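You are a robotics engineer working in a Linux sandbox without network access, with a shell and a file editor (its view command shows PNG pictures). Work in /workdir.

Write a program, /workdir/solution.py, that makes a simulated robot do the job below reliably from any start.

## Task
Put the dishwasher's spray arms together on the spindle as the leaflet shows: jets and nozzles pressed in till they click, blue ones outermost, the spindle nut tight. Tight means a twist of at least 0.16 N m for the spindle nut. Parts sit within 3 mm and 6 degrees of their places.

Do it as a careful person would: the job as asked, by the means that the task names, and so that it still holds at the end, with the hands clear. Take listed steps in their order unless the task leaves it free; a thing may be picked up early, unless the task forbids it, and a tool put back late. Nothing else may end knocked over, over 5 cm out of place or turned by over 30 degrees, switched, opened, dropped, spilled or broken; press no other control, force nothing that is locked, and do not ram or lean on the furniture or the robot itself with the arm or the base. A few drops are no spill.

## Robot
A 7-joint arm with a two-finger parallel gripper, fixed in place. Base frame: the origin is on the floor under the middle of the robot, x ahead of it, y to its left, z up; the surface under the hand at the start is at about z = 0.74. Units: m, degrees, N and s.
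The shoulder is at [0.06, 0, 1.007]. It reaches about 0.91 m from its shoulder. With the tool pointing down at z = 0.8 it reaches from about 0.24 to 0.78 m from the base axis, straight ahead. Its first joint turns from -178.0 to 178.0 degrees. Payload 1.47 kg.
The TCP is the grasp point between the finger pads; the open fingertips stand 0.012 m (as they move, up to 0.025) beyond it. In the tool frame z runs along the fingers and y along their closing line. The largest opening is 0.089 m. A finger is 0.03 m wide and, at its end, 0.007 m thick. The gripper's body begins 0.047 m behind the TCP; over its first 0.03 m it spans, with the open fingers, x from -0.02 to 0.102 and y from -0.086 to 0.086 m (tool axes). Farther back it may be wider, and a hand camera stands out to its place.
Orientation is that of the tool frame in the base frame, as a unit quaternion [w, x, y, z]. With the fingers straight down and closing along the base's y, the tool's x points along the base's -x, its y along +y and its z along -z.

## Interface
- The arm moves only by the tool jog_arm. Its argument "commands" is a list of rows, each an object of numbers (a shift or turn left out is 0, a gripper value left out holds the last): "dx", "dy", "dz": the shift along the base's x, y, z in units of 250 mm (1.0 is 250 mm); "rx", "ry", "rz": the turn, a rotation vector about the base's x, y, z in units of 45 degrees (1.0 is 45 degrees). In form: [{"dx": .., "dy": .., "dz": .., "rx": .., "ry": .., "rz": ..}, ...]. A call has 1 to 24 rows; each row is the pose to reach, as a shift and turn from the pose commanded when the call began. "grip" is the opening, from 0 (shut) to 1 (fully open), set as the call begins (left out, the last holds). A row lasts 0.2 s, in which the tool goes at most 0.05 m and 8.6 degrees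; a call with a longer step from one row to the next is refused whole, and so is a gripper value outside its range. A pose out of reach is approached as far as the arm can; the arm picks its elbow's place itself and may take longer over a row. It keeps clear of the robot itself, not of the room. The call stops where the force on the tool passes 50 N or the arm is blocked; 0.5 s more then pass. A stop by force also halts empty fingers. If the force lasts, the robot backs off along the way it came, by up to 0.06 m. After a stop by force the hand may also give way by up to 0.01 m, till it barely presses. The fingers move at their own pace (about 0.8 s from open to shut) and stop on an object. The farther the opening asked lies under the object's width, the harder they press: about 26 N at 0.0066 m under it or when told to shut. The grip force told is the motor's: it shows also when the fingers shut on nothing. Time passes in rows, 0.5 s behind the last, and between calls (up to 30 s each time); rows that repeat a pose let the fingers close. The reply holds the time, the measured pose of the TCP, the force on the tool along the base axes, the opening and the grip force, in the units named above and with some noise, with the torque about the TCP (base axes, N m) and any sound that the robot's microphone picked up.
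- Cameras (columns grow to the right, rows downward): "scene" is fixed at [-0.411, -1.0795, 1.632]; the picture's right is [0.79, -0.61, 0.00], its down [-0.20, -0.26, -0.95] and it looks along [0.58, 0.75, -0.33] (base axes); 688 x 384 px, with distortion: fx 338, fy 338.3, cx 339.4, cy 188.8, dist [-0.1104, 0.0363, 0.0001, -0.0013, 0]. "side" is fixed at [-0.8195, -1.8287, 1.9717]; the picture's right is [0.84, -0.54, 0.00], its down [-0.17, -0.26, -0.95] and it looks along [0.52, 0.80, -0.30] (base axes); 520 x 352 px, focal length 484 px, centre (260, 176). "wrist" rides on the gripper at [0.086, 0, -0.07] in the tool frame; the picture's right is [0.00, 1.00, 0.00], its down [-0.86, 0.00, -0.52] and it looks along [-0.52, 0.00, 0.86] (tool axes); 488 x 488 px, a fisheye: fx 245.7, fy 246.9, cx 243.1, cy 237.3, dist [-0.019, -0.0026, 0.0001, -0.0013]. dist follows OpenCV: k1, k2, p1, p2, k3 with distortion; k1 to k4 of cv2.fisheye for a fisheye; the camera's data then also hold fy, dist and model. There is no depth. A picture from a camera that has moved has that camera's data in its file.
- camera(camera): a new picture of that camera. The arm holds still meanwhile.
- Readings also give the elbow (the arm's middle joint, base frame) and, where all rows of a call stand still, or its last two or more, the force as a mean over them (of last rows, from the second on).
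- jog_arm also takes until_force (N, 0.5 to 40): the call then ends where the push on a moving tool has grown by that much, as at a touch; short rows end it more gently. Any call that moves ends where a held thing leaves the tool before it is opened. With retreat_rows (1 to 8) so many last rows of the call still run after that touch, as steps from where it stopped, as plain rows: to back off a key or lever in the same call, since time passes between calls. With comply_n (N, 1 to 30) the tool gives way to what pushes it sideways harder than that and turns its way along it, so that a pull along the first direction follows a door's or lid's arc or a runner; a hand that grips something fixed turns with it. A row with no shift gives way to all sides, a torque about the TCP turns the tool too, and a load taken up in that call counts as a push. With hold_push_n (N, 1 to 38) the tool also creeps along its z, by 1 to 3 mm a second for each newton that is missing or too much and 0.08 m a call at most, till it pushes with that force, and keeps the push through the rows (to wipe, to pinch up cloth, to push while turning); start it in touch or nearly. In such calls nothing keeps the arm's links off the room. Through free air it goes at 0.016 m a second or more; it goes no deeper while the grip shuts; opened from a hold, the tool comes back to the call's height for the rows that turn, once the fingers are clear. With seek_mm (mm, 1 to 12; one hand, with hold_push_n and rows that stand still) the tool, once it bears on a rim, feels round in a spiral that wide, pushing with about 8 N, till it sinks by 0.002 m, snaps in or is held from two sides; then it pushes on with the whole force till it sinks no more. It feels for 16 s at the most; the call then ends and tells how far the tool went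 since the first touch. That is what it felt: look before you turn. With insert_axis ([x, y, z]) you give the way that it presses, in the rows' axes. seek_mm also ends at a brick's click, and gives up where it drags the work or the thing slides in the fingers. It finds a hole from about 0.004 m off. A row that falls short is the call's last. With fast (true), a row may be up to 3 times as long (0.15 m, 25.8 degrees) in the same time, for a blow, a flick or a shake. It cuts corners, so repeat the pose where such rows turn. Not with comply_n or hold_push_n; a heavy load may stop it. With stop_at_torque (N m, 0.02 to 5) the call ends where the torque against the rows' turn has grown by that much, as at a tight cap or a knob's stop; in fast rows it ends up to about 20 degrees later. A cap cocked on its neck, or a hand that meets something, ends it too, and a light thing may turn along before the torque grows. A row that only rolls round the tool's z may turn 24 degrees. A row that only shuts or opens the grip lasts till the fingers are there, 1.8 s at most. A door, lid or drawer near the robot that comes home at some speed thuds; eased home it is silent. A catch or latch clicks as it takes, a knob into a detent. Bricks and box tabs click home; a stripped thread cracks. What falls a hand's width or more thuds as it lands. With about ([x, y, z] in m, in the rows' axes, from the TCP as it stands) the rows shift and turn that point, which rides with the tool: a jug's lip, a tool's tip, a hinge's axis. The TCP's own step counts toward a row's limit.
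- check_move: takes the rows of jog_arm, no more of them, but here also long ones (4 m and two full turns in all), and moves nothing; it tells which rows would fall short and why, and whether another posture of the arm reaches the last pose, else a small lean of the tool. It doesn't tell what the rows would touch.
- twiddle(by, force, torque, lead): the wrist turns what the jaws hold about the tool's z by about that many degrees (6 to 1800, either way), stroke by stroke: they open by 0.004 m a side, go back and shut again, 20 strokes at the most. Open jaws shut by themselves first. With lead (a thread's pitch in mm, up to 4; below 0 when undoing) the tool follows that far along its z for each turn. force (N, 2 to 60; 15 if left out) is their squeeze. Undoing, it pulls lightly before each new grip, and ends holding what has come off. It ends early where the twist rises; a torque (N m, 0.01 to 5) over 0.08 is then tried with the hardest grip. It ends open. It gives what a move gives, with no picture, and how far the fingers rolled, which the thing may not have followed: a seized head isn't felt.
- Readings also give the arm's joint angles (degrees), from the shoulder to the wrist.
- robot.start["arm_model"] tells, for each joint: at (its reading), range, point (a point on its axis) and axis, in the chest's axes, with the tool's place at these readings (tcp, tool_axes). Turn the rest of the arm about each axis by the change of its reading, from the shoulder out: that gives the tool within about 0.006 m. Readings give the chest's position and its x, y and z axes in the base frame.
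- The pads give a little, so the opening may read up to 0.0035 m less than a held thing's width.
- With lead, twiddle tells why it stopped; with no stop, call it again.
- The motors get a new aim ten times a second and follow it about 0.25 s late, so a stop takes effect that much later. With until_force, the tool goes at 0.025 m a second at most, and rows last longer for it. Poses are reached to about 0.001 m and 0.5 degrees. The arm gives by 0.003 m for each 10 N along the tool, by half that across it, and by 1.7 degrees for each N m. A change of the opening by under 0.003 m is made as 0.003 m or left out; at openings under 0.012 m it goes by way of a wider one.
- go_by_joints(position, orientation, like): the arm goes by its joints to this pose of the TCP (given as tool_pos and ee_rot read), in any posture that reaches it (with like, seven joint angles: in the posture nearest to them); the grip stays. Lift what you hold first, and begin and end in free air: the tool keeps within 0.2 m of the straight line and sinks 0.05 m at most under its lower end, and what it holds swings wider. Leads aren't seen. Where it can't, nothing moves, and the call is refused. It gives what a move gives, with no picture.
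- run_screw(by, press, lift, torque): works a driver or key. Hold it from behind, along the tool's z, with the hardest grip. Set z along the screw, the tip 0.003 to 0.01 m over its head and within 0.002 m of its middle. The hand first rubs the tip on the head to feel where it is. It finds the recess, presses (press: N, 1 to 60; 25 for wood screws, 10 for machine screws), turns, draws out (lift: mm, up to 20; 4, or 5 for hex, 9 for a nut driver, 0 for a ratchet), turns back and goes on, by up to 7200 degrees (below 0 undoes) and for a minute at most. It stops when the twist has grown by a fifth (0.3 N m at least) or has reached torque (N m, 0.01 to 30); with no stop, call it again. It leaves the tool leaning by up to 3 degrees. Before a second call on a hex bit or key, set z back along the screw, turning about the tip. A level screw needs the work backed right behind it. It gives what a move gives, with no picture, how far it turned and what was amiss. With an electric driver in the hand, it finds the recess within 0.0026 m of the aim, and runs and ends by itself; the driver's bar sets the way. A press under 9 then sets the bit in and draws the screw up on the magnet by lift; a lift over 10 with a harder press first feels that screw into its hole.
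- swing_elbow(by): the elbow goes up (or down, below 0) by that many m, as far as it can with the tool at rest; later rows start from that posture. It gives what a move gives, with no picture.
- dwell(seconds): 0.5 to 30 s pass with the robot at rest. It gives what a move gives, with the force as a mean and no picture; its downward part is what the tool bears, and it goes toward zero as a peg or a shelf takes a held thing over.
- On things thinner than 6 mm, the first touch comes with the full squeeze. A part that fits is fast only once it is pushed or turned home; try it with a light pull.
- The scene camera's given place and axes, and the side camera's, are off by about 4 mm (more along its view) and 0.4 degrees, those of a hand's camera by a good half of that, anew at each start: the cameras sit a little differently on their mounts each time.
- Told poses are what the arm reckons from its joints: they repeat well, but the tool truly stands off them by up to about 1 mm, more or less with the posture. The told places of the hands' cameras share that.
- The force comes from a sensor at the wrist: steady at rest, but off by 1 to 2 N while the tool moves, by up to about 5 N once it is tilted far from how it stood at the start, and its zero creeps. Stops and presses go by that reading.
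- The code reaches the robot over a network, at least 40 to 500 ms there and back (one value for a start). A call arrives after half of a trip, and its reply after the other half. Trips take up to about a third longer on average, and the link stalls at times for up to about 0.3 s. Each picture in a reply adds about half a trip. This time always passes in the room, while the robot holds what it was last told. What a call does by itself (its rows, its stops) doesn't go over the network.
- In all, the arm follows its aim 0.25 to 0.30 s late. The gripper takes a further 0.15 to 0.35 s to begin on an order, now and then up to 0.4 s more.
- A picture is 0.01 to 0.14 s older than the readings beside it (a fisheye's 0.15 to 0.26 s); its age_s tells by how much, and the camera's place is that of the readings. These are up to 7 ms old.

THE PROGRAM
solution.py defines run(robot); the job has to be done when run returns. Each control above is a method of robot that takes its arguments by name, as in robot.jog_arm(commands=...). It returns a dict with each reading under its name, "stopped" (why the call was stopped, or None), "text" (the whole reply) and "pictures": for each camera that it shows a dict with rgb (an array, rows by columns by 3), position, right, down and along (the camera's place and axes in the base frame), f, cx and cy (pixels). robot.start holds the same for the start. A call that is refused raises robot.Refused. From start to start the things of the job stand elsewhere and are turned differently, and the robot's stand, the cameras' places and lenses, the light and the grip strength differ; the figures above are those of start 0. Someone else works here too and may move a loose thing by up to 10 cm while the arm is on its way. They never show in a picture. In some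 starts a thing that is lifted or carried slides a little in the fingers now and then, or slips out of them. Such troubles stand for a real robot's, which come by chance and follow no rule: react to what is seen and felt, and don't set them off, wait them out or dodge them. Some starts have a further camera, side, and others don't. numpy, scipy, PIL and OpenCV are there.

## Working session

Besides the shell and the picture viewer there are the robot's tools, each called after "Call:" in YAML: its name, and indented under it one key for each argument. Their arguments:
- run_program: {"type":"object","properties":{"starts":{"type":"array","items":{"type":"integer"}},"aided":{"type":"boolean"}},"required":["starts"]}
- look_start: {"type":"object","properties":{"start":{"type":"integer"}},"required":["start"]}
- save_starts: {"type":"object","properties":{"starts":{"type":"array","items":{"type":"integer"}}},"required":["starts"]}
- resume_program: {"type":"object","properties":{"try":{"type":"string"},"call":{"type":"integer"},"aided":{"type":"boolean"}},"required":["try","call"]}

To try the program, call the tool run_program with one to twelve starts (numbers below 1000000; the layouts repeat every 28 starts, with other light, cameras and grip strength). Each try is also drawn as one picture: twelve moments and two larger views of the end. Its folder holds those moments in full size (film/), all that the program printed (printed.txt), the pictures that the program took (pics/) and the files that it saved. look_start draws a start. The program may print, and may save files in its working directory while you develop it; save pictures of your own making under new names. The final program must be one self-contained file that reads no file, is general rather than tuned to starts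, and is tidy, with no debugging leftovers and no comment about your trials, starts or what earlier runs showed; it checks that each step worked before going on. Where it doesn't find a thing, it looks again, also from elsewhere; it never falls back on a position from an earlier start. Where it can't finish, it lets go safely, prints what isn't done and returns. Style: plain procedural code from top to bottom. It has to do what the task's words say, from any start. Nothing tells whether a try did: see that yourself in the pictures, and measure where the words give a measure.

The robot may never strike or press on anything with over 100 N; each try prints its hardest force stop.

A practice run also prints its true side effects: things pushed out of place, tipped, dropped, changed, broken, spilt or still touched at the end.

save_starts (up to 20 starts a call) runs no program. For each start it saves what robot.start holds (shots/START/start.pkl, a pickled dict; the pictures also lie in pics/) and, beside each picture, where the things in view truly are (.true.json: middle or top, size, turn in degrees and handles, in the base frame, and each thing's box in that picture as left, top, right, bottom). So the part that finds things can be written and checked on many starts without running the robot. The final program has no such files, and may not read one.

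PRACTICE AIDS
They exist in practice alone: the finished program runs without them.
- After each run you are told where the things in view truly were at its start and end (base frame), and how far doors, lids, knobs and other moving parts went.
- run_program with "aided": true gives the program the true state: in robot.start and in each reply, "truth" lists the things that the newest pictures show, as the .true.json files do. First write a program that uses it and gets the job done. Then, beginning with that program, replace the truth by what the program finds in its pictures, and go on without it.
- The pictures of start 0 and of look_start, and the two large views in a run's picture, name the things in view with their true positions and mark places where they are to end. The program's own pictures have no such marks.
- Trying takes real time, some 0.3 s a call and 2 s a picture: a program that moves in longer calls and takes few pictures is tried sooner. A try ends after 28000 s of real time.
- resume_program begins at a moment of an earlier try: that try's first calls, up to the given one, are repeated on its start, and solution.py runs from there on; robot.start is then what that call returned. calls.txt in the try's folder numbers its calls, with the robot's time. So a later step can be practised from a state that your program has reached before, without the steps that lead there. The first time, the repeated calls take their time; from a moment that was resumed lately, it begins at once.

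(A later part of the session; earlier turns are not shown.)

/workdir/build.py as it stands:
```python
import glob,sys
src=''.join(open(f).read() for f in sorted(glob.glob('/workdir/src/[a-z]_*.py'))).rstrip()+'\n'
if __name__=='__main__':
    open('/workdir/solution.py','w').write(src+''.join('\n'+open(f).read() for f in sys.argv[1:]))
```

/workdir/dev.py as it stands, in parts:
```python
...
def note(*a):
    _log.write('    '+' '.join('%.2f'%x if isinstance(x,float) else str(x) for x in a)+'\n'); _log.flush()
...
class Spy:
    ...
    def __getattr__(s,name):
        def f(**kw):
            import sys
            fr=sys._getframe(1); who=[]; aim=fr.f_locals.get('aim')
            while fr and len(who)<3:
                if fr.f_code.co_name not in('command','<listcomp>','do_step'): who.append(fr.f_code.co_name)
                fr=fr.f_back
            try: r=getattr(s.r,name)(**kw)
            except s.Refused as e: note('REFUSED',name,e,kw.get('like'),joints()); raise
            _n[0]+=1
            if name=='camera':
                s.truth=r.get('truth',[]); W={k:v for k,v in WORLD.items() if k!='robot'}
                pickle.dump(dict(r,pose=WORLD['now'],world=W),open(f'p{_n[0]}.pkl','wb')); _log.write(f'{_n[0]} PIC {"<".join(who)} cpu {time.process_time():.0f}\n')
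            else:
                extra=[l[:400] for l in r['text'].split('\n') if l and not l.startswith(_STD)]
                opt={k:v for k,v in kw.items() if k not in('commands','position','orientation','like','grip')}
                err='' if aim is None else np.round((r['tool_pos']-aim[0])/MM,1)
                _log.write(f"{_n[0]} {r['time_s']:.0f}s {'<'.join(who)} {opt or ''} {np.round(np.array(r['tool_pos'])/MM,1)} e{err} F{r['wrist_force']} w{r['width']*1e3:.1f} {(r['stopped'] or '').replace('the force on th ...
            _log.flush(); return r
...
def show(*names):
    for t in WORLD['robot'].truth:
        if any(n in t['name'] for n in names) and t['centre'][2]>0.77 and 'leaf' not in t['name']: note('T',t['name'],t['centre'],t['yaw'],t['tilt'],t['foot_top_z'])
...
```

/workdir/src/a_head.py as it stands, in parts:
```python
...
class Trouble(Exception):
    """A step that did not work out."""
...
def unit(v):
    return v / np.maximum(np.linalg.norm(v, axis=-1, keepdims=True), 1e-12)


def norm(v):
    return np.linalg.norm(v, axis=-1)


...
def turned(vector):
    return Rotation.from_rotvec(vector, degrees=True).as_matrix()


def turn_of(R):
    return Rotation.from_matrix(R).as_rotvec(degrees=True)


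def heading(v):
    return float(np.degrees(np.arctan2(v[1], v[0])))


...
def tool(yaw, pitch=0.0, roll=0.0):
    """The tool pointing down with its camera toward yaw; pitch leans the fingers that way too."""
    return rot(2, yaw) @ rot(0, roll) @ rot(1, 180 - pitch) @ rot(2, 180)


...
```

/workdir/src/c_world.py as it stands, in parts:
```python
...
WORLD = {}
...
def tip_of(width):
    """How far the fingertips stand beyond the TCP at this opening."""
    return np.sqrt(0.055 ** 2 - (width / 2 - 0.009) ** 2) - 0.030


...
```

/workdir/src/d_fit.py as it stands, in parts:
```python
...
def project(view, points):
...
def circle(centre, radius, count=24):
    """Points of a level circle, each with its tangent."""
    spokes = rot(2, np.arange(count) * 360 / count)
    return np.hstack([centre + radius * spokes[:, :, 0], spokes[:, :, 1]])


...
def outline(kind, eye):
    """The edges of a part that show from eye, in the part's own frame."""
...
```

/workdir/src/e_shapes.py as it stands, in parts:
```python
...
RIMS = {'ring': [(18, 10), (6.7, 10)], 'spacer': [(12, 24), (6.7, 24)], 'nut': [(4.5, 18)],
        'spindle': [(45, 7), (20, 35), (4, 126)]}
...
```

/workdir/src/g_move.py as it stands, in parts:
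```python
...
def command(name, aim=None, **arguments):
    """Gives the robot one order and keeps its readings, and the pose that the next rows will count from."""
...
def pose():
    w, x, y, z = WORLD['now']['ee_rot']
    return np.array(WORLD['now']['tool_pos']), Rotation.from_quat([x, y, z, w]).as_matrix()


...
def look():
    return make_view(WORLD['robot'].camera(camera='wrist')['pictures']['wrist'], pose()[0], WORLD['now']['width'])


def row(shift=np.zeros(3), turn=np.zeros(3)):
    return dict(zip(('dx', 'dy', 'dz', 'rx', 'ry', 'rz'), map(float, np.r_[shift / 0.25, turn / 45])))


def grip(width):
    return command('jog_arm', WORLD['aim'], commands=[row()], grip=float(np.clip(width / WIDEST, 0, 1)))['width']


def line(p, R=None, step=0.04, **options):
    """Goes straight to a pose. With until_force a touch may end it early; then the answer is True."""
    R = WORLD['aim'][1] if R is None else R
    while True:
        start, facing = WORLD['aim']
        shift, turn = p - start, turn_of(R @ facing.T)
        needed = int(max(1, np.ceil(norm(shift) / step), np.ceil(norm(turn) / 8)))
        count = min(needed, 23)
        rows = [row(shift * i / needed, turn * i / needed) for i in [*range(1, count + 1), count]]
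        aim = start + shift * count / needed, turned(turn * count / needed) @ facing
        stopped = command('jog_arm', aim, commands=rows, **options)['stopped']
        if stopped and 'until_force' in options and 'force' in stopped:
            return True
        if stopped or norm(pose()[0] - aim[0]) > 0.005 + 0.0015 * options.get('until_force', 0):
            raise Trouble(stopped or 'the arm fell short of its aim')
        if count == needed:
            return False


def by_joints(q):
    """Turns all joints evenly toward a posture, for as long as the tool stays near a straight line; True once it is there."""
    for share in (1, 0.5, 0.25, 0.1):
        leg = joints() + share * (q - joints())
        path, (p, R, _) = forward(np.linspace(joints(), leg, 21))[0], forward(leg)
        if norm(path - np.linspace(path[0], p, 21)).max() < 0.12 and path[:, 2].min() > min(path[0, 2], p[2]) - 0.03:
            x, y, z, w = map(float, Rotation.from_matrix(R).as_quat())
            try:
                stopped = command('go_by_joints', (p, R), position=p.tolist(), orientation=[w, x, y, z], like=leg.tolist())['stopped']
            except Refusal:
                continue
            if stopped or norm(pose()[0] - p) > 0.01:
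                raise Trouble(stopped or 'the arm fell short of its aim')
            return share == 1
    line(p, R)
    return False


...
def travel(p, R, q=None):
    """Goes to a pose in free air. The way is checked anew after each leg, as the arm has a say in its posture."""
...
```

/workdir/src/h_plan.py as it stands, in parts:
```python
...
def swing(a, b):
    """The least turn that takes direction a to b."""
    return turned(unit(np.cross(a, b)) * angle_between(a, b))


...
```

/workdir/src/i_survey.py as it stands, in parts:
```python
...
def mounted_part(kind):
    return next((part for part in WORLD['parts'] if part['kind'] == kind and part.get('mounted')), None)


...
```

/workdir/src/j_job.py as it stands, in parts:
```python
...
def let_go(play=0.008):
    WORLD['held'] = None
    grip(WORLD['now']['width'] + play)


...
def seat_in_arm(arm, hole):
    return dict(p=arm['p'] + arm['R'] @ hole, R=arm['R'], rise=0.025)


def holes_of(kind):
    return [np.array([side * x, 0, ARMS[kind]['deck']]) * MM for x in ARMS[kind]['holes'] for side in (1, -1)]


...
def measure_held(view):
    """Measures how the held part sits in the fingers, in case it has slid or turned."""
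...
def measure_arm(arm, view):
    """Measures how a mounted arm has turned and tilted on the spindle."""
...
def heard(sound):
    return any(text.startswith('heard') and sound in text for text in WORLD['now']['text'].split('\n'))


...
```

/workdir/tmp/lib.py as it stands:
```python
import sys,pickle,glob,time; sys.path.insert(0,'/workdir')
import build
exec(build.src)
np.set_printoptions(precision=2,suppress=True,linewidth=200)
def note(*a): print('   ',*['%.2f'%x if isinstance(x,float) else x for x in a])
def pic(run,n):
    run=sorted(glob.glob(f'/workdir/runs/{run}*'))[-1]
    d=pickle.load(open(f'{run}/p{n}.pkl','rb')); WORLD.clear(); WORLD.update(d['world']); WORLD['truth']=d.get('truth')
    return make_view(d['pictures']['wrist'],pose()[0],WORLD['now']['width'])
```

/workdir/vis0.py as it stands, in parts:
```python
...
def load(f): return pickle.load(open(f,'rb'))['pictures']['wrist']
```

```bash
cd /workdir && for s in 9 5 7 0; do echo == $s; cut -c1-170 runs/021_start$s/log.txt | sed 's/stopped in row \([0-9]*\): touch.*/touch \1/' | grep -E "press_in<run|high|PRINT|held nozzle|true-est|^    arm 0|STEP|REFUS" | awk '/STEP \(.nozzle/{f=1} f' | head -42; done
```

```text
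== 9
    STEP ('nozzle', 'narrow arm', array([0.06, 0.  , 0.01]))
    held nozzle [0.78 0.26 0.25 0.24 0.27] [-0.15  0.27 -0.16] [-0.   -0.16  0.25] at [-16.36   0.27  18.22] [99.99  0.43  1.62]
    true-est (tool) [ 0.4 -0.1  0.5] tilt true 1 est 0.5
    arm 0.90 [ 0.16  0.02 -0.06] 60.11 [-0.08  0.27]
107 194s line<press_in<run  [669.1 -37.9 879. ] e[ 0.4 -0.1  0.3] F[0.3, 0.0, 0.3] w14.8  
108 197s line<press_in<run {'until_force': 9} [669.4 -39.1 863.5] e[ 0.7 -1.3 12.4] F[0.3, -1.5, 2.9] w14.8 touch 9
    high 4.45
109 200s line<press_in<run {'until_force': 20} [671.4 -40.1 856.8] e[ 2.  -1.  33.3] F[-1.6, -0.9, 4.5] w15.2 touch 13
110 202s line<press_in<run  [668.3 -38.5 861.1] e[ 0.  0. -2.] F[-0.5, -1.2, 0.2] w15.2  
112 204s line<press_in<run  [668.3 -38.6 891.2] e[ 0.  -0.1 -1.9] F[0.4, 0.0, 0.5] w23.6  
    STEP ('nozzle', 'narrow arm', array([-0.12,  0.  ,  0.01]))
    held nozzle [0.65 0.18 0.21 0.22 0.29] [-0.06 -0.15 -0.03] [-0.01  0.11  0.49] at [-17.09  -0.15  18.86] [99.97  0.85  2.16]
    true-est (tool) [-0.3  0.4  0.3] tilt true 1 est 0.5
    arm 0.71 [-0.08  0.24  0.02] 59.44 [ 0.12 -0.05]
127 233s line<press_in<run  [ 575.3 -229.3  879.3] e[ 0.5 -0.5  0.4] F[0.1, -0.1, 0.1] w14.8  
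128 235s line<press_in<run {'until_force': 9} [ 575.3 -229.6  861.8] e[ 0.5 -0.8 14.4] F[0.4, -0.5, 3.2] w14.8 touch 10
    high 6.52
129 240s line<press_in<run {'until_force': 20} [ 578.  -230.5  847.8] e[ 2.7 -0.9 26. ] F[-0.6, -1.3, 6.5] w14.8 touch 17
130 243s line<press_in<run {'until_force': 27} [ 581.2 -232.5  846.9] e[ 3.2 -2.  39.1] F[-0.6, -1.6, 7.6] w14.8 touch 12
131 247s line<press_in<run {'until_force': 34} [ 586.7 -236.   845.2] e[ 5.5 -3.5 38.3] F[-0.9, -0.9, 8.6] w14.8 touch 15
    PRINT nozzle: the nozzle does not click
    STEP ('nozzle', 'narrow arm', array([-0.12,  0.  ,  0.01]))
    held nozzle [0.67 0.37 0.24 0.27 0.24] [-0.04  0.22 -0.01] [-0.01  0.55  0.43] at [-17.37   0.22  18.74] [100.     0.75   0.43]
    true-est (tool) [ 0.6 -0.6 -0.1] tilt true 1 est 0.6
    arm 0.40 [-0.19 -0.21 -0.04] 62.36 [ 1.35 -0.05]
    PRINT nozzle: the narrow arm does not stand as it was left
    STEP ('nozzle', 'narrow arm', array([-0.12,  0.  ,  0.01]))
    held nozzle [0.7  0.3  0.2  0.3  0.25] [-0.13  0.15 -0.13] [-0.01  0.01  0.64] at [-17.13   0.15  18.77] [99.99  1.12  1.31]
    true-est (tool) [0.4 0.  0.1] tilt true 2 est 1.5
    arm 0.70 [-0.26 -0.39 -0.18] 66.02 [-0.16 -0.01]
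212 377s line<press_in<run  [ 592.6 -238.1  879.6] e[0.4 0.1 0.1] F[0.5, 0.1, 0.6] w14.8  
213 380s line<press_in<run {'until_force': 9} [ 593.6 -238.6  856.4] e[ 1.4 -0.4  8.4] F[-0.4, -0.7, 3.2] w14.8 touch 12
    high 0.64
214 384s line<press_in<run {'until_force': 20} [ 595.1 -239.4  848.7] e[ 1.5 -0.8 32.3] F[0.1, -0.6, 5.3] w14.8 touch 14
215 386s line<press_in<run  [ 579.3 -230.3  860.5] e[-1.9  0.8 -3.4] F[0.3, -0.4, 0.1] w14.8  
217 388s line<press_in<run  [ 579.5 -230.4  891. ] e[-1.7  0.7 -2.9] F[0.2, 0.0, 0.5] w23.6  
    STEP ('nut', None, None)
    true-est (tool) [-1.1  0.4  0.4] tilt true 0 est 0.4
== 5
    STEP ('nozzle', 'narrow arm', array([0.06, 0.  , 0.01]))
    held nozzle [0.56 0.2  0.24 0.21 0.26] [-0.08 -0.17 -0.08] [-0.   -0.18 -0.06] at [-16.02  -0.17  17.81] [99.99 -0.11 -1.64]
    true-est (tool) [-1.3 -0.   0.7] tilt true 1 est 0.1
    arm 0.82 [-0.51 -0.2   0.  ] 60.04 [-0.33  0.09]
140 243s line<press_in<run  [668.6 -39.3 878.9] e[-0.3  0.7  0.1] F[-1.7, 2.3, 6.1] w14.7  
141 246s line<press_in<run {'until_force': 9} [669.9 -40.4 864.6] e[ 1.  -0.4 13.4] F[-1.1, 2.2, 8.7] w14.7 touch 10
    high 5.61
142 249s line<press_in<run {'until_force': 20} [671.1 -41.  858.3] e[ 1.2 -0.6 33.7] F[-1.8, 2.4, 10.0] w15.0 touch 13
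143 250s line<press_in<run  [669.5 -40.4 861.6] e[ 0.5  0.2 -1.7] F[-1.5, 2.0, 6.1] w15.0  
145 252s line<press_in<run  [669.5 -40.8 892.3] e[ 0.5 -0.2 -1. ] F[-2.0, 2.5, 6.0] w23.4  
    STEP ('nozzle', 'narrow arm', array([-0.12,  0.  ,  0.01]))
    REFUSED go_by_joints it found no way there; nothing moved [-47.504938532779306, 41.714660295909994, -3.131418375786243, 72.594257849079, 73.32061112439564, 115.234746
    held nozzle [0.61 0.28 0.19 0.29 0.27] [-0.3  -0.42 -0.31] [-0.05 -0.15 -0.54] at [-16.17  -0.42  22.56] [99.59 -0.94 -9.03]
    true-est (tool) [-0.9  0.4  1. ] tilt true 0 est 0.6
    arm 0.70 [-1.57 -0.14 -0.13] 58.48 [-0.8  -0.01]
161 280s line<press_in<run  [ 576.7 -233.2  882.2] e[ 0.2 -0.1  0.1] F[-1.8, -1.0, 2.9] w14.7  
162 282s line<press_in<run {'until_force': 9} [ 577.7 -233.7  863.7] e[ 1.2 -0.6 13.1] F[-2.3, -1.4, 7.0] w14.7 touch 11
    high 5.20
163 286s line<press_in<run {'until_force': 20} [ 578.9 -232.9  849.9] e[ 1.2  0.8 26.2] F[-2.2, -0.7, 9.7] w14.7 touch 17
164 290s line<press_in<run {'until_force': 27} [ 579.8 -233.8  846.9] e[ 0.9 -0.9 37. ] F[-4.8, -1.8, 11.4] w14.7 touch 14
165 294s line<press_in<run {'until_force': 34} [ 584.  -236.8  846.3] e[ 4.2 -3.  39.4] F[-4.6, -2.9, 14.0] w14.7 touch 15
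    PRINT nozzle: the nozzle does not click
    PRINT nozzle: the arm fell short of its aim
    STEP ('nozzle', 'narrow arm', array([-0.12,  0.  ,  0.01]))
    held nozzle [0.69 0.13 0.23 0.23 0.2 ] [-0.1  -0.51 -0.07] [ 0.01  0.46 -0.46] at [-17.2   -0.51  17.03] [100.    -0.81   0.5 ]
    true-est (tool) [-0.9  1.   1.1] tilt true 0 est 0.5
    arm 0.70 [-1.25  0.39  0.04] 59.12 [ 0.2  -0.09]
210 359s line<press_in<run  [ 579.5 -228.9  879.1] e[ 0.5  0.9 -0.1] F[-1.9, -1.2, 3.4] w14.7  
211 362s line<press_in<run {'until_force': 9} [ 579.7 -230.2  858.2] e[ 0.7 -0.4 10.5] F[-2.5, -1.7, 7.3] w14.7 touch 11
    high 2.60
212 366s line<press_in<run {'until_force': 20} [ 581.  -230.2  848.7] e[ 1.3  0.  30.5] F[-2.3, -2.1, 10.7] w14.3 touch 15
213 369s line<press_in<run {'until_force': 27} [ 582.4 -231.2  847.5] e[ 1.4 -1.  38.8] F[-4.0, -2.3, 11.3] w14.3 touch 13
214 373s line<press_in<run {'until_force': 34} [ 585.6 -233.6  844.6] e[ 3.2 -2.4 37.1] F[-4.4, -2.2, 13.4] w14.3 touch 17
    PRINT nozzle: the nozzle does not click
    PRINT nozzle: the arm fell short of its aim
== 7
    STEP ('nozzle', 'narrow arm', array([0.06, 0.  , 0.01]))
    REFUSED go_by_joints it found no way there; nothing moved [-15.177104316243872, 23.446043483782514, 28.591563517489618, 107.7205674828463, -114.6080736861682, 76.7213
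    held nozzle [0.66 0.25 0.2  0.22 0.13] [-0.07 -0.22 -0.09] [ 0.   -0.64  0.07] at [-16.78  -0.22  18.3 ] [99.99  0.11  1.31]
    true-est (tool) [-0.2  0.6  0.6] tilt true 1 est 0.6
    arm 0.80 [-0.7  -0.15  0.06] 59.75 [-0.25  0.04]
142 267s line<press_in<run  [719.4 -87.5 879.3] e[ 0.2 -0.2  0.2] F[-0.2, -0.2, -0.6] w14.8  
143 270s line<press_in<run {'until_force': 9} [720.5 -88.5 863.9] e[ 1.3 -1.2 12.4] F[0.6, 0.0, 1.5] w14.8 touch 10
    high 4.55
144 273s line<press_in<run {'until_force': 20} [722.2 -89.4 858.4] e[ 1.7 -0.9 34.5] F[0.0, -0.3, 3.1] w15.2 touch 13
145 275s line<press_in<run  [719.2 -87.9 861.9] e[-0.1 -0.2 -1.6] F[-0.4, -0.7, -0.3] w15.2  
147 278s line<press_in<run  [719.3 -87.8 892.5] e[-0.  -0.1 -1. ] F[-0.2, -0.3, -0.5] w23.6  
    STEP ('nozzle', 'narrow arm', array([-0.12,  0.  ,  0.01]))
    held nozzle [0.58 0.1  0.19 0.2  0.2 ] [-0.13 -0.09 -0.14] [-0.   -0.23  0.22] at [-16.92  -0.09  18.32] [99.99  0.39  1.39]
    true-est (tool) [-0.2 -0.3  0.3] tilt true 0 est 0.4
    arm 0.68 [-0.46 -0.48 -0.04] 59.60 [ 0.33 -0.03]
162 306s line<press_in<run  [ 624.7 -278.4  878. ] e[-0.3 -0.1 -0.3] F[0.1, -0.1, -0.6] w14.8  
163 309s line<press_in<run {'until_force': 9} [ 625.9 -278.5  862.2] e[ 0.9 -0.2 15.4] F[-0.2, -0.3, 2.9] w14.8 touch 10
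    high 7.40
164 311s line<press_in<run  [ 625.2 -278.   883. ] e[-0.7  0.5 -1.7] F[0.0, -0.1, -0.4] w14.8  
165 PIC look<press_in<run cpu 49
    held nozzle [0.6  0.15 0.13 0.14 0.2 ] [0.03 0.03 0.07] [-0.01  0.31  0.29] at [-16.89  -0.06  18.39] [99.99  0.89  0.85]
    true-est (tool) [-0.4 -0.5 -0.6] tilt true 2 est 2.1
    arm 0.72 [-0.12  0.09  0.12] 60.27 [ 0.04 -0.08]
166 312s line<press_in<run  [ 626.  -278.4  877.8] e[-0.5 -0.1 -1.4] F[0.1, -0.3, -0.6] w14.8  
167 315s line<press_in<run {'until_force': 9} [ 626.6 -278.8  862. ] e[ 0.1 -0.5 14.3] F[-0.1, -0.5, 3.0] w14.8 touch 10
    high 6.44
168 319s line<press_in<run {'until_force': 20} [ 629.1 -280.   849.2] e[ 2.5 -1.2 27.2] F[-0.7, -0.9, 5.6] w14.8 touch 18
169 323s line<press_in<run {'until_force': 27} [ 632.6 -282.6  848.6] e[ 3.5 -2.6 39.4] F[-0.9, -1.2, 6.9] w14.8 touch 14
170 327s line<press_in<run {'until_force': 34} [ 638.7 -286.6  847.5] e[ 6.1 -4.  38.9] F[-1.5, -0.9, 8.7] w14.8 touch 18
    PRINT nozzle: the nozzle does not click
    PRINT nozzle: the arm fell short of its aim
    STEP ('nozzle', 'narrow arm', array([-0.12,  0.  ,  0.01]))
    REFUSED go_by_joints it found no way there; nothing moved [56.02111258803932, 66.29609949647873, -76.70734165901051, 126.30149341116736, -153.28570159265956, 36.54995
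    held nozzle [0.61 0.19 0.27 0.19 0.21] [-0.13 -0.09 -0.14] [ 0.   -0.45 -0.07] at [-15.97  -0.09  17.62] [99.97 -0.11  2.38]
    true-est (tool) [-0.6  0.7  0.8] tilt true 1 est 0.4
    arm 0.53 [-0.31 -0.73 -0.15] 63.08 [-1.46 -0.03]
214 398s line<press_in<run  [ 629.3 -256.   881.3] e[ 0.3  0.2 -0.4] F[0.0, -0.6, -0.7] w14.8  
215 401s line<press_in<run {'until_force': 9} [ 630.4 -256.3  862.2] e[ 1.4 -0.1 12. ] F[0.1, -0.7, 2.6] w14.8 touch 11
    high 4.23
216 405s line<press_in<run {'until_force': 20} [ 633.1 -258.5  851.4] e[ 2.7 -2.2 29.2] F[0.1, -0.3, 4.6] w14.8 touch 17
217 409s line<press_in<run {'until_force': 27} [ 637.2 -261.   850.6] e[ 4.1 -2.5 39.2] F[-0.6, -0.3, 6.4] w14.8 touch 14
218 413s line<press_in<run {'until_force': 34} [ 642.6 -265.1  849.9] e[ 5.4 -4.1 39.3] F[-0.8, 0.1, 7.0] w14.8 touch 18
== 0
    STEP ('nozzle', 'narrow arm', array([0.06, 0.  , 0.01]))
    held nozzle [0.66 0.38 0.21 0.32 0.22] [ 0.03 -0.19  0.07] [ 0.    0.23 -0.06] at [-16.46  -0.19  17.76] [100.    -0.1    0.92]
    true-est (tool) [-1.   0.8  0.3] tilt true 1 est 0.3
    arm 0.88 [ 0.11 -0.76  0.07] 60.49 [0.02 0.12]
141 264s line<press_in<run  [ 670.8 -137.3  879. ] e[-0.2 -0.  -0.1] F[-0.9, 0.1, 0.4] w14.7  
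142 267s line<press_in<run {'until_force': 9} [ 671.1 -138.   864.1] e[ 0.1 -0.7 12.6] F[-0.7, -0.8, 2.0] w14.7 touch 10
    high 4.69
143 270s line<press_in<run {'until_force': 20} [ 673.3 -139.2  858.4] e[ 2.2 -1.2 34.3] F[-1.4, 0.2, 3.6] w14.7 touch 13
144 273s line<press_in<run {'until_force': 27} [ 676.8 -141.4  858. ] e[ 3.5 -2.2 39.6] F[-1.8, -0.5, 4.8] w14.7 touch 12
145 277s line<press_in<run {'until_force': 34} [ 679.6 -143.1  858.1] e[ 2.8 -1.7 40.1] F[-2.4, 0.2, 5.3] w14.7 touch 14
    PRINT nozzle: the nozzle does not click
    STEP ('nozzle', 'narrow arm', array([0.06, 0.  , 0.01]))
    held nozzle [0.69 0.35 0.51 0.23 0.12] [0.04 0.29 0.06] [ 0.   -0.    0.63] at [-16.15   0.29  17.55] [99.99  1.1  -0.34]
    true-est (tool) [-1.3 -0.6  0. ] tilt true 1 est 0.6
    arm 0.35 [-0.5  -1.06  0.19] 57.28 [0.11 0.01]
    PRINT nozzle: the narrow arm does not stand as it was left
    STEP ('nozzle', 'narrow arm', array([0.06, 0.  , 0.01]))
    held nozzle [0.78 0.35 0.17 0.24 0.18] [-0.21 -0.28 -0.27] [ 0.   -0.42 -0.14] at [-16.34  -0.28  17.25] [99.98 -0.24  1.85]
    true-est (tool) [-0.5  0.1  0.7] tilt true 1 est 0.5
    arm 0.84 [-0.25 -0.93  0.09] 49.62 [0.03 0.16]
226 410s line<press_in<run  [ 680.5 -144.2  878.4] e[ 0.3  0.2 -0.6] F[-0.9, 0.2, 0.7] w14.7  
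227 412s line<press_in<run {'until_force': 9} [ 680.9 -145.2  863.8] e[ 0.7 -0.8 12.4] F[0.0, 0.0, 2.8] w14.7 touch 10
    high 4.62
228 415s line<press_in<run {'until_force': 20} [ 682.  -146.5  858.5] e[ 1.1 -1.3 34.7] F[-1.3, 0.3, 3.7] w14.7 touch 12
229 418s line<press_in<run {'until_force': 27} [ 683.3 -147.3  858.4] e[ 1.3 -0.8 39.9] F[-2.0, 0.1, 5.2] w14.7 touch 11
230 422s line<press_in<run {'until_force': 34} [ 685.3 -149.4  858. ] e[ 2.  -2.1 39.6] F[-2.3, 0.4, 5.8] w14.7 touch 13
    PRINT nozzle: the nozzle does not click
    STEP ('nozzle', 'narrow arm', array([0.06, 0.  , 0.01]))
    held nozzle [0.72 0.27 0.27 0.23 0.24] [-0.07 -0.19 -0.1 ] [-0.   -0.46 -0.22] at [-16.64  -0.19  17.9 ] [100.    -0.39   0.2 ]
    true-est (tool) [-0.7  0.1 -0.8] tilt true 0 est 0.5
    arm 0.77 [-0.39 -0.92  0.12] 43.31 [0.01 0.18]
271 489s line<press_in<run  [ 689.  -146.6  879.3] e[-0.1 -0.  -0.2] F[-0.5, -0.1, 0.7] w14.7  
272 491s line<press_in<run {'until_force': 9} [ 689.4 -147.3  864.3] e[ 0.3 -0.7 12.4] F[0.8, 0.2, 3.1] w14.7 touch 10
    high 4.53
273 495s line<press_in<run {'until_force': 20} [ 690.9 -149.   858.5] e[ 1.5 -1.7 34.2] F[-0.9, 0.6, 4.0] w14.7 touch 13
274 498s line<press_in<run {'until_force': 27} [ 692.5 -150.5  858.4] e[ 1.6 -1.5 39.9] F[-1.7, -0.5, 4.9] w14.7 touch 12
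275 501s line<press_in<run {'until_force': 34} [ 694.2 -152.5  858.1] e[ 1.7 -2.  39.7] F[-1.7, 0.8, 5.6] w14.7 touch 15
    PRINT nozzle: the nozzle does not click
```

```bash
cd /workdir && python3 - <<'EOF'
s=open('src/g_move.py').read()
i=s.index('def line(p'); j=s.index('def by_joints')
s=s[:i]+'''def line(p, R=None, step=0.04, **options):
    """Goes straight to a pose. With until_force a touch may end it early; then the answer is True."""
    R, corrected = WORLD['aim'][1] if R is None else R, False
    while True:
        start, facing = WORLD['aim']
        shift, turn = p - start, turn_of(R @ facing.T)
        needed = int(max(1, np.ceil(norm(shift) / step), np.ceil(norm(turn) / 8)))
        count = min(needed, 23)
        rows = [row(shift * i / needed, turn * i / needed) for i in [*range(1, count + 1), count]]
        aim = start + shift * count / needed, turned(turn * count / needed) @ facing
        stopped = command('jog_arm', aim, commands=rows, **options)['stopped']
        if stopped and 'until_force' in options and 'force' in stopped:
            return True
        error = norm(pose()[0] - aim[0])
        if stopped or error > (0.005 if corrected else 0.015) + 0.0015 * options.get('until_force', 0):
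            raise Trouble(stopped or 'the arm fell short of its aim')
        if error > 0.0018 and not corrected and not options:
            WORLD['aim'], corrected = pose(), True
        elif count == needed:
            return False


'''+s[j:]
open('src/g_move.py','w').write(s)
d=open('dev.py').read()
d+='''def resume(robot,run,n):
    WORLD.update(pickle.load(open(f'/workdir/runs/{run}/p{n}.pkl','rb'))['world']); WORLD.update(robot=Spy(robot),now=robot.start); WORLD['aim']=pose()
'''
d=d.replace("""e{err} F{r['wrist_force']}""","""e{err} F{r['wrist_force']}""")
open('dev.py','w').write(d)
EOF
cat > exp.py <<'EOF'
def run(robot):
    resume(robot,'021_start0',140)
    arm=mounted_part('narrow arm'); hole=holes_of('narrow arm')[0]
    def state(t):
        v=look(); note(t,'toolR',turn_of(pose()[1]@R0.T),'moment',WORLD['now']['moment'],'gripF',WORLD['now']['grip_force']); show('nozzle','narrow'); return v
    R0=pose()[1]
    v=state('after 20'); measure_held(v)
    command('jog_arm',commands=[row()]*6,hold_push_n=25,insert_axis=[0,0,-1]); note(WORLD['now']['text'])
    v=state('hold 25'); measure_held(v)
    line(pose()[0]+0.004*Z,step=0.002)
    v=state('eased'); measure_held(v)
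    let_go(); line(pose()[0]+0.03*Z)
    v=state('free'); measure_arm(arm,v)
    grip(0)
    outward=arm['R'][:,0]*np.sign(hole[0]); axis=unit(Z+0.07*outward)
    R=swing(Z,axis)@tool(heading(outward)-90)
    top=seat_in_arm(arm,hole)['p']+(0.013+tip_of(0))*axis
    travel(top+0.02*axis,R); R0=R
    v=state('over'); measure_arm(arm,v)
    top=seat_in_arm(arm,hole)['p']+(0.013+tip_of(0))*axis
    line(top+0.008*axis,R)
    for f in (5,10,15,20,25,30,35):
        line(pose()[0]-0.03*axis,step=0.0015,until_force=f); h=heard('snap')
        state(f'f {f}')
        if h: break
    line(pose()[0]+0.03*Z,step=0.005); state('end')
EOF
python3 build.py dev.py exp.py; grep -n "^14[0-4] " runs/021_start0/log.txt | cut -c1-100; sed -n 140,145p runs/021_start0/calls.txt | cut -c1-150
```

```text
207:140 PIC look<carry<press_in cpu 42
211:141 264s line<press_in<run  [ 670.8 -137.3  879. ] e[-0.2 -0.  -0.1] F[-0.9, 0.1, 0.4] w14.7  
212:142 267s line<press_in<run {'until_force': 9} [ 671.1 -138.   864.1] e[ 0.1 -0.7 12.6] F[-0.7, -
214:143 270s line<press_in<run {'until_force': 20} [ 673.3 -139.2  858.4] e[ 2.2 -1.2 34.3] F[-1.4, 
215:144 273s line<press_in<run {'until_force': 27} [ 676.8 -141.4  858. ] e[ 3.5 -2.2 39.6] F[-1.8, 
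140 262.9 s camera
141 264.3 s jog_arm
142 267.0 s jog_arm
143 270.2 s jog_arm
144 273.3 s jog_arm
145 276.8 s jog_arm
```

Call:
resume_program:
  try: "021_start0"
  call: 143
  aided: true

```text
start 0: the program ran to its end; ended at 308 s after 27 calls; force stops 0; side effects: none; picture: runs/022_start0/film.png
truly, at the start (base frame, m): bearing ring middle [0.459, -0.454, 0.745], turned 16.0 degrees; wide wash arm middle [0.519, -0.226, 0.752], turned -89.0 degrees; spacer sleeve middle [0.407, -0.228, 0.752], turned 156.0 degrees; narrow rinse arm middle [0.717, -0.284, 0.749], turned -93.0 degrees; blue drive jet middle [0.664, -0.11, 0.749], turned -27.0 degrees; grey wash jet middle [0.583, -0.058, 0.749], turned -177.0 degrees; grey wash jet middle [0.664, 0.171, 0.749], turned 47.0 degrees; grey wash jet middle [0.445, 0.002, 0.749], turned 37.0 degrees; grey wash jet middle [0.819, 0.11, 0.749], turned 9.0 degrees; brass rinse nozzle middle [0.623, -0.298, 0.747], turned -172.0 degrees; brass rinse nozzle middle [0.591, 0.185, 0.747], turned -63.0 degrees; brass rinse nozzle middle [0.578, -0.003, 0.747], turned 42.0 degrees; spindle nut middle [0.631, -0.366, 0.749], turned 73.0 degrees
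truly, at the end (base frame, m): bearing ring middle [0.65, -0.206, 0.78], turned 42.0 degrees; wide wash arm middle [0.65, -0.206, 0.797], turned -92.0 degrees; spacer sleeve middle [0.65, -0.205, 0.821], turned 165.0 degrees; narrow rinse arm middle [0.65, -0.206, 0.842], turned -126.0 degrees; grey wash jet middle [0.664, 0.171, 0.749], turned 47.0 degrees; grey wash jet middle [0.819, 0.11, 0.749], turned 9.0 degrees; blue drive jet middle [0.775, -0.266, 0.749], turned -157.0 degrees; brass rinse nozzle middle [0.853, -0.033, 0.747], turned -65.0 degrees; brass rinse nozzle middle [0.591, 0.185, 0.747], turned -63.0 degrees; brass rinse nozzle middle [0.685, -0.157, 0.848], turned 121.0 degrees; spindle nut middle [0.631, -0.366, 0.749], turned 73.0 degrees; spray arm leaflet middle [0.907, -0.316, 0.873], turned -91.0 degrees
```

```bash
cd /workdir; cut -c1-260 runs/022_start0/log.txt
```

```text
1 PIC look<state<run cpu 1
    after 20 toolR [0. 0. 0.] moment [0.09, 0.06, 0.09] gripF 25.90
    T narrow rinse arm [0.65, -0.205, 0.843] -124.00 5 [0.82, 0.866]
    T brass rinse nozzle [0.683, -0.155, 0.848] 120.00 5 [0.836, 0.86]
    held nozzle [0.46 0.31 0.29 0.19 0.31] [-0.17  0.38 -0.19] [-0.    0.15  0.16] at [-16.66   0.38  17.5 ] [99.99  0.28  1.07]
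    true-est (tool) [ 4.1 -0.5  0.5] tilt true 5 est 1.6
2 273s run<<module><_run_code {'hold_push_n': 25, 'insert_axis': [0, 0, -1]} [ 675.9 -140.6  856.9] e F[-6.8, 0.7, 24.6] w14.7  
    time_s: 272.6
tool_pos: [0.6759, -0.1406, 0.8569]
ee_rot: [0.358, 0.6, -0.34, 0.63]
wrist_force: [-6.8, 0.7, 24.6]
mean force: [-5.92, 0.64, 19.58]
moment: [0.16, 0.27, -0.26]
width: 0.0147
grip_force: 25.5
joint angles: [-23.2, 50.0, 34.3, 111.6, -129.9, 100.2, 146.0]
elbow: [0.304, -0.0719, 1.162]
joints allow a turn about the tool's z of: [60.0, -330.0]
chest position: [-0.0008, 0.0, 1.0071]
chest axes: [[1.0, 0.0, 0.0007], [0.0, 1.0, -0.0001], [-0.0007, 0.0001, 1.0]]
3 PIC look<state<run cpu 1
    hold 25 toolR [-0.29 -0.87 -0.89] moment [0.16, 0.27, -0.26] gripF 25.50
    T narrow rinse arm [0.65, -0.205, 0.843] -127.00 6 [0.817, 0.869]
    T brass rinse nozzle [0.685, -0.156, 0.847] 119.00 6 [0.834, 0.859]
    held nozzle [0.41 0.27 0.29 0.14 0.34] [-0.03  0.07 -0.02] [ 0.    0.26 -0.16] at [-16.69   0.45  17.48] [100.     0.     0.62]
    true-est (tool) [ 4.4 -0.4 -0.1] tilt true 6 est 2.5
4 275s line<run<<module>  [ 675.9 -140.7  857. ] e[ 0.  -0.1 -3.9] F[-4.7, 0.1, 18.7] w14.7  
5 276s line<run<<module>  [ 675.8 -140.7  857.3] e[-0.1 -0.1 -3.6] F[-1.9, -0.9, 12.1] w14.7  
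6 PIC look<state<run cpu 1
    eased toolR [-0.32 -0.76 -0.64] moment [-0.07, 0.04, 0.08] gripF 25.90
    T narrow rinse arm [0.65, -0.205, 0.843] -127.00 6 [0.818, 0.868]
    T brass rinse nozzle [0.686, -0.156, 0.847] 119.00 6 [0.835, 0.859]
    held nozzle [0.35 0.23 0.27 0.14 0.31] [ 0.06 -0.05  0.07] [-0.    0.01  0.07] at [-16.63   0.41  17.55] [100.     0.13   0.6 ]
    true-est (tool) [ 3.9 -1.3  0.3] tilt true 6 est 2.5
7 279s grip<let_go<run  [ 676.  -140.6  858.7] e[ 0.1  0.  -2.2] F[-0.8, 0.1, 1.4] w22.3  
8 280s line<run<<module>  [ 673.7 -138.9  877.5] e[ -2.3   1.7 -11.2] F[-0.9, 0.0, 0.7] w22.3  
9 281s line<run<<module>  [ 676.5 -141.2  887.9] e[ 0.5 -0.6 -0.8] F[-1.0, 0.0, 0.6] w22.3  
10 PIC look<state<run cpu 1
    free toolR [-0.21 -0.73 -0.53] moment [0.06, 0.05, 0.11] gripF 0.10
    T narrow rinse arm [0.65, -0.206, 0.842] -127.00 0 [0.833, 0.851]
    T brass rinse nozzle [0.685, -0.157, 0.853] 119.00 5 [0.841, 0.865]
    arm 0.73 [-0.15 -1.08  0.31] 53.08 [-0.1   0.16]
11 283s grip<run<<module>  [ 676.5 -141.1  887.9] e[ 0.5 -0.5 -0.8] F[-1.1, 0.0, 0.8] w0.0  
12 284s line<travel<run  [ 676.8 -141.2  899.5] e[ 0.3 -0.1 -0.5] F[-1.0, 0.1, 0.5] w0.0  
13 286s line<travel<run  [ 676.5 -141.6  939.2] e[-0.3 -0.4 -0.8] F[-1.0, 0.2, 0.6] w0.0  
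14 288s by_joints<travel<run  [ 608.5 -247.9  922.6] e[ 0.5  0.1 -0.3] F[-0.3, -0.7, 0.8] w0.0   q[-19.  39.  20.  84. -66.  90.  84.]
15 290s by_joints<travel<run  [ 688.9 -154.4  999.2] e[-0.1  0.  -0.8] F[0.1, -0.1, -0.3] w0.0   q[-17.  41.   9.  53. -10.  88.  27.]
16 292s line<travel<run  [ 689.  -154.3  903.4] e[ 0.   0.1 -0.9] F[0.1, 0.2, -0.1] w0.0  
17 PIC look<state<run cpu 2
    over toolR [ 0.12 -0.05  0.05] moment [-0.03, 0.01, 0.0] gripF 20.80
    T narrow rinse arm [0.65, -0.206, 0.842] -127.00 0 [0.833, 0.851]
    T brass rinse nozzle [0.685, -0.157, 0.853] 119.00 5 [0.841, 0.865]
    arm 0.72 [-0.59 -1.17 -0.26] 52.78 [0.06 0.1 ]
18 294s line<run<<module>  [ 688.2 -155.7  891.3] e[-0.1 -0.3 -0.7] F[0.3, 0.2, 0.0] w0.0  
19 296s line<run<<module> {'until_force': 5} [ 688.9 -155.9  885.5] e[ 2.   1.5 24.1] F[0.1, 0.4, 1.3] w0.0 stopped in row 9: touch; the commanded pose now lies on the row's line, as far along as the tool got 
20 PIC look<state<run cpu 2
    f 5 toolR [ 0.16 -0.3   0.06] moment [-0.02, 0.02, -0.01] gripF 21.40
    T narrow rinse arm [0.65, -0.205, 0.843] -127.00 5 [0.821, 0.864]
    T brass rinse nozzle [0.686, -0.157, 0.849] 118.00 4 [0.837, 0.861]
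21 299s line<run<<module> {'until_force': 10} [ 690.4 -155.7  883.9] e[ 2.8  1.9 28.3] F[0.4, 0.7, 2.3] w0.0 stopped in row 10: touch; the commanded pose now lies on the row's line, as far along as the tool got 
22 PIC look<state<run cpu 2
    f 10 toolR [ 0.19 -0.19  0.06] moment [0.03, 0.01, -0.01] gripF 21.00
    T narrow rinse arm [0.65, -0.205, 0.843] -127.00 5 [0.821, 0.865]
    T brass rinse nozzle [0.686, -0.157, 0.848] 118.00 3 [0.836, 0.86]
23 304s line<run<<module> {'until_force': 15} [ 690.4 -155.8  879.8] e[ 1.3  1.6 25.8] F[-0.3, 1.1, 3.7] w0.0 stopped in row 15: touch; the commanded pose now lies on the row's line, as far along as the tool got ['heard: snap']
24 PIC look<state<run cpu 2
    f 15 toolR [-0.02 -0.48  0.07] moment [0.04, 0.08, -0.04] gripF 21.40
    T narrow rinse arm [0.65, -0.205, 0.843] -127.00 5 [0.821, 0.865]
    T brass rinse nozzle [0.687, -0.157, 0.844] 119.00 5 [0.832, 0.856]
25 306s line<run<<module>  [ 688.8 -155.9  908.9] e[-1.6 -0.1 -0.9] F[0.2, 0.0, 0.0] w0.0  
26 307s line<run<<module>  [ 690.1 -155.6  909.6] e[-0.3  0.2 -0.2] F[0.1, 0.2, 0.0] w0.0  
27 PIC look<state<run cpu 2
    end toolR [-0.02 -0.48  0.07] moment [-0.03, 0.02, 0.0] gripF 21.20
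    T narrow rinse arm [0.65, -0.206, 0.842] -126.00 0 [0.833, 0.851]
    T brass rinse nozzle [0.685, -0.157, 0.848] 121.00 0 [0.837, 0.86]
```

```bash
cd /workdir && cat > tmp/t21.py <<'EOF'
exec(open('/workdir/tmp/lib.py').read())
from PIL import Image
def crop(run,n,ctr=(243,270),size=130,out=520,extra=None):
    v=pic(run,n); im=np.clip(v['rgb'],0,255).astype(np.uint8)
    x0,y0=ctr[0]-size//2,ctr[1]-size//2; k=out/size
    im=cv2.resize(im[y0:y0+size,x0:x0+size],(out,out),interpolation=cv2.INTER_CUBIC)
    h=WORLD['held']
    if h:
        for dx,col in ((0,(255,0,0)),)+(((extra,(0,255,0)),) if extra else ()):
            hp=h['p']+dx*X
            own=outline(h['kind'],(WORLD['eye']-hp)@h['R'])
            px=project(dict(v,eye=WORLD['eye'],axes=WORLD['axes']),hp+own[:,:3]@h['R'].T)
            for u in px: cv2.circle(im,(int((u[0]-x0+.5)*k),int((u[1]-y0+.5)*k)),1,col,-1)
    return im
Image.fromarray(np.hstack([crop('021_start0',140),crop('022_start0',1,extra=0.004),crop('022_start0',10)])).save('tmp/a.png')
EOF
python3 tmp/t21.py
```

```text
(no output)
```

View /workdir/tmp/a.png

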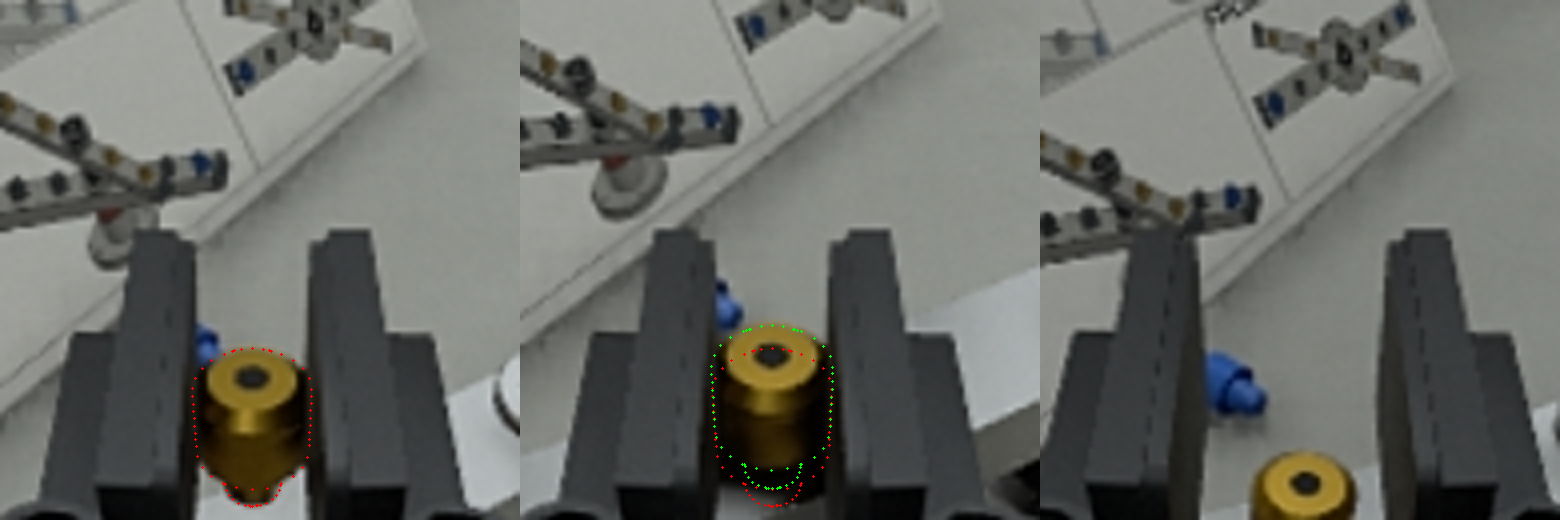

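```bash
cd /workdir && grep -n "PIC look<carry<press_in" runs/019_start9/log.txt | cut -d: -f2 | cut -d' ' -f1 | tr '\n' ' '; cat >> tmp/t21.py <<'EOF'
RIMS.update({'nozzle':[(5.5,13),(1.9,13)],'grey jet':[(7,14),(2.5,14)],'blue jet':[(7,14),(2.5,14)]})
Image.fromarray(np.hstack([crop('019_start9',n,(243,295),70,400) for n in (250,287,309,429)])).save('tmp/a.png')
EOF
python3 tmp/t21.py
```

```text
104 127 164 250 287 309 373 429 481 533 
```

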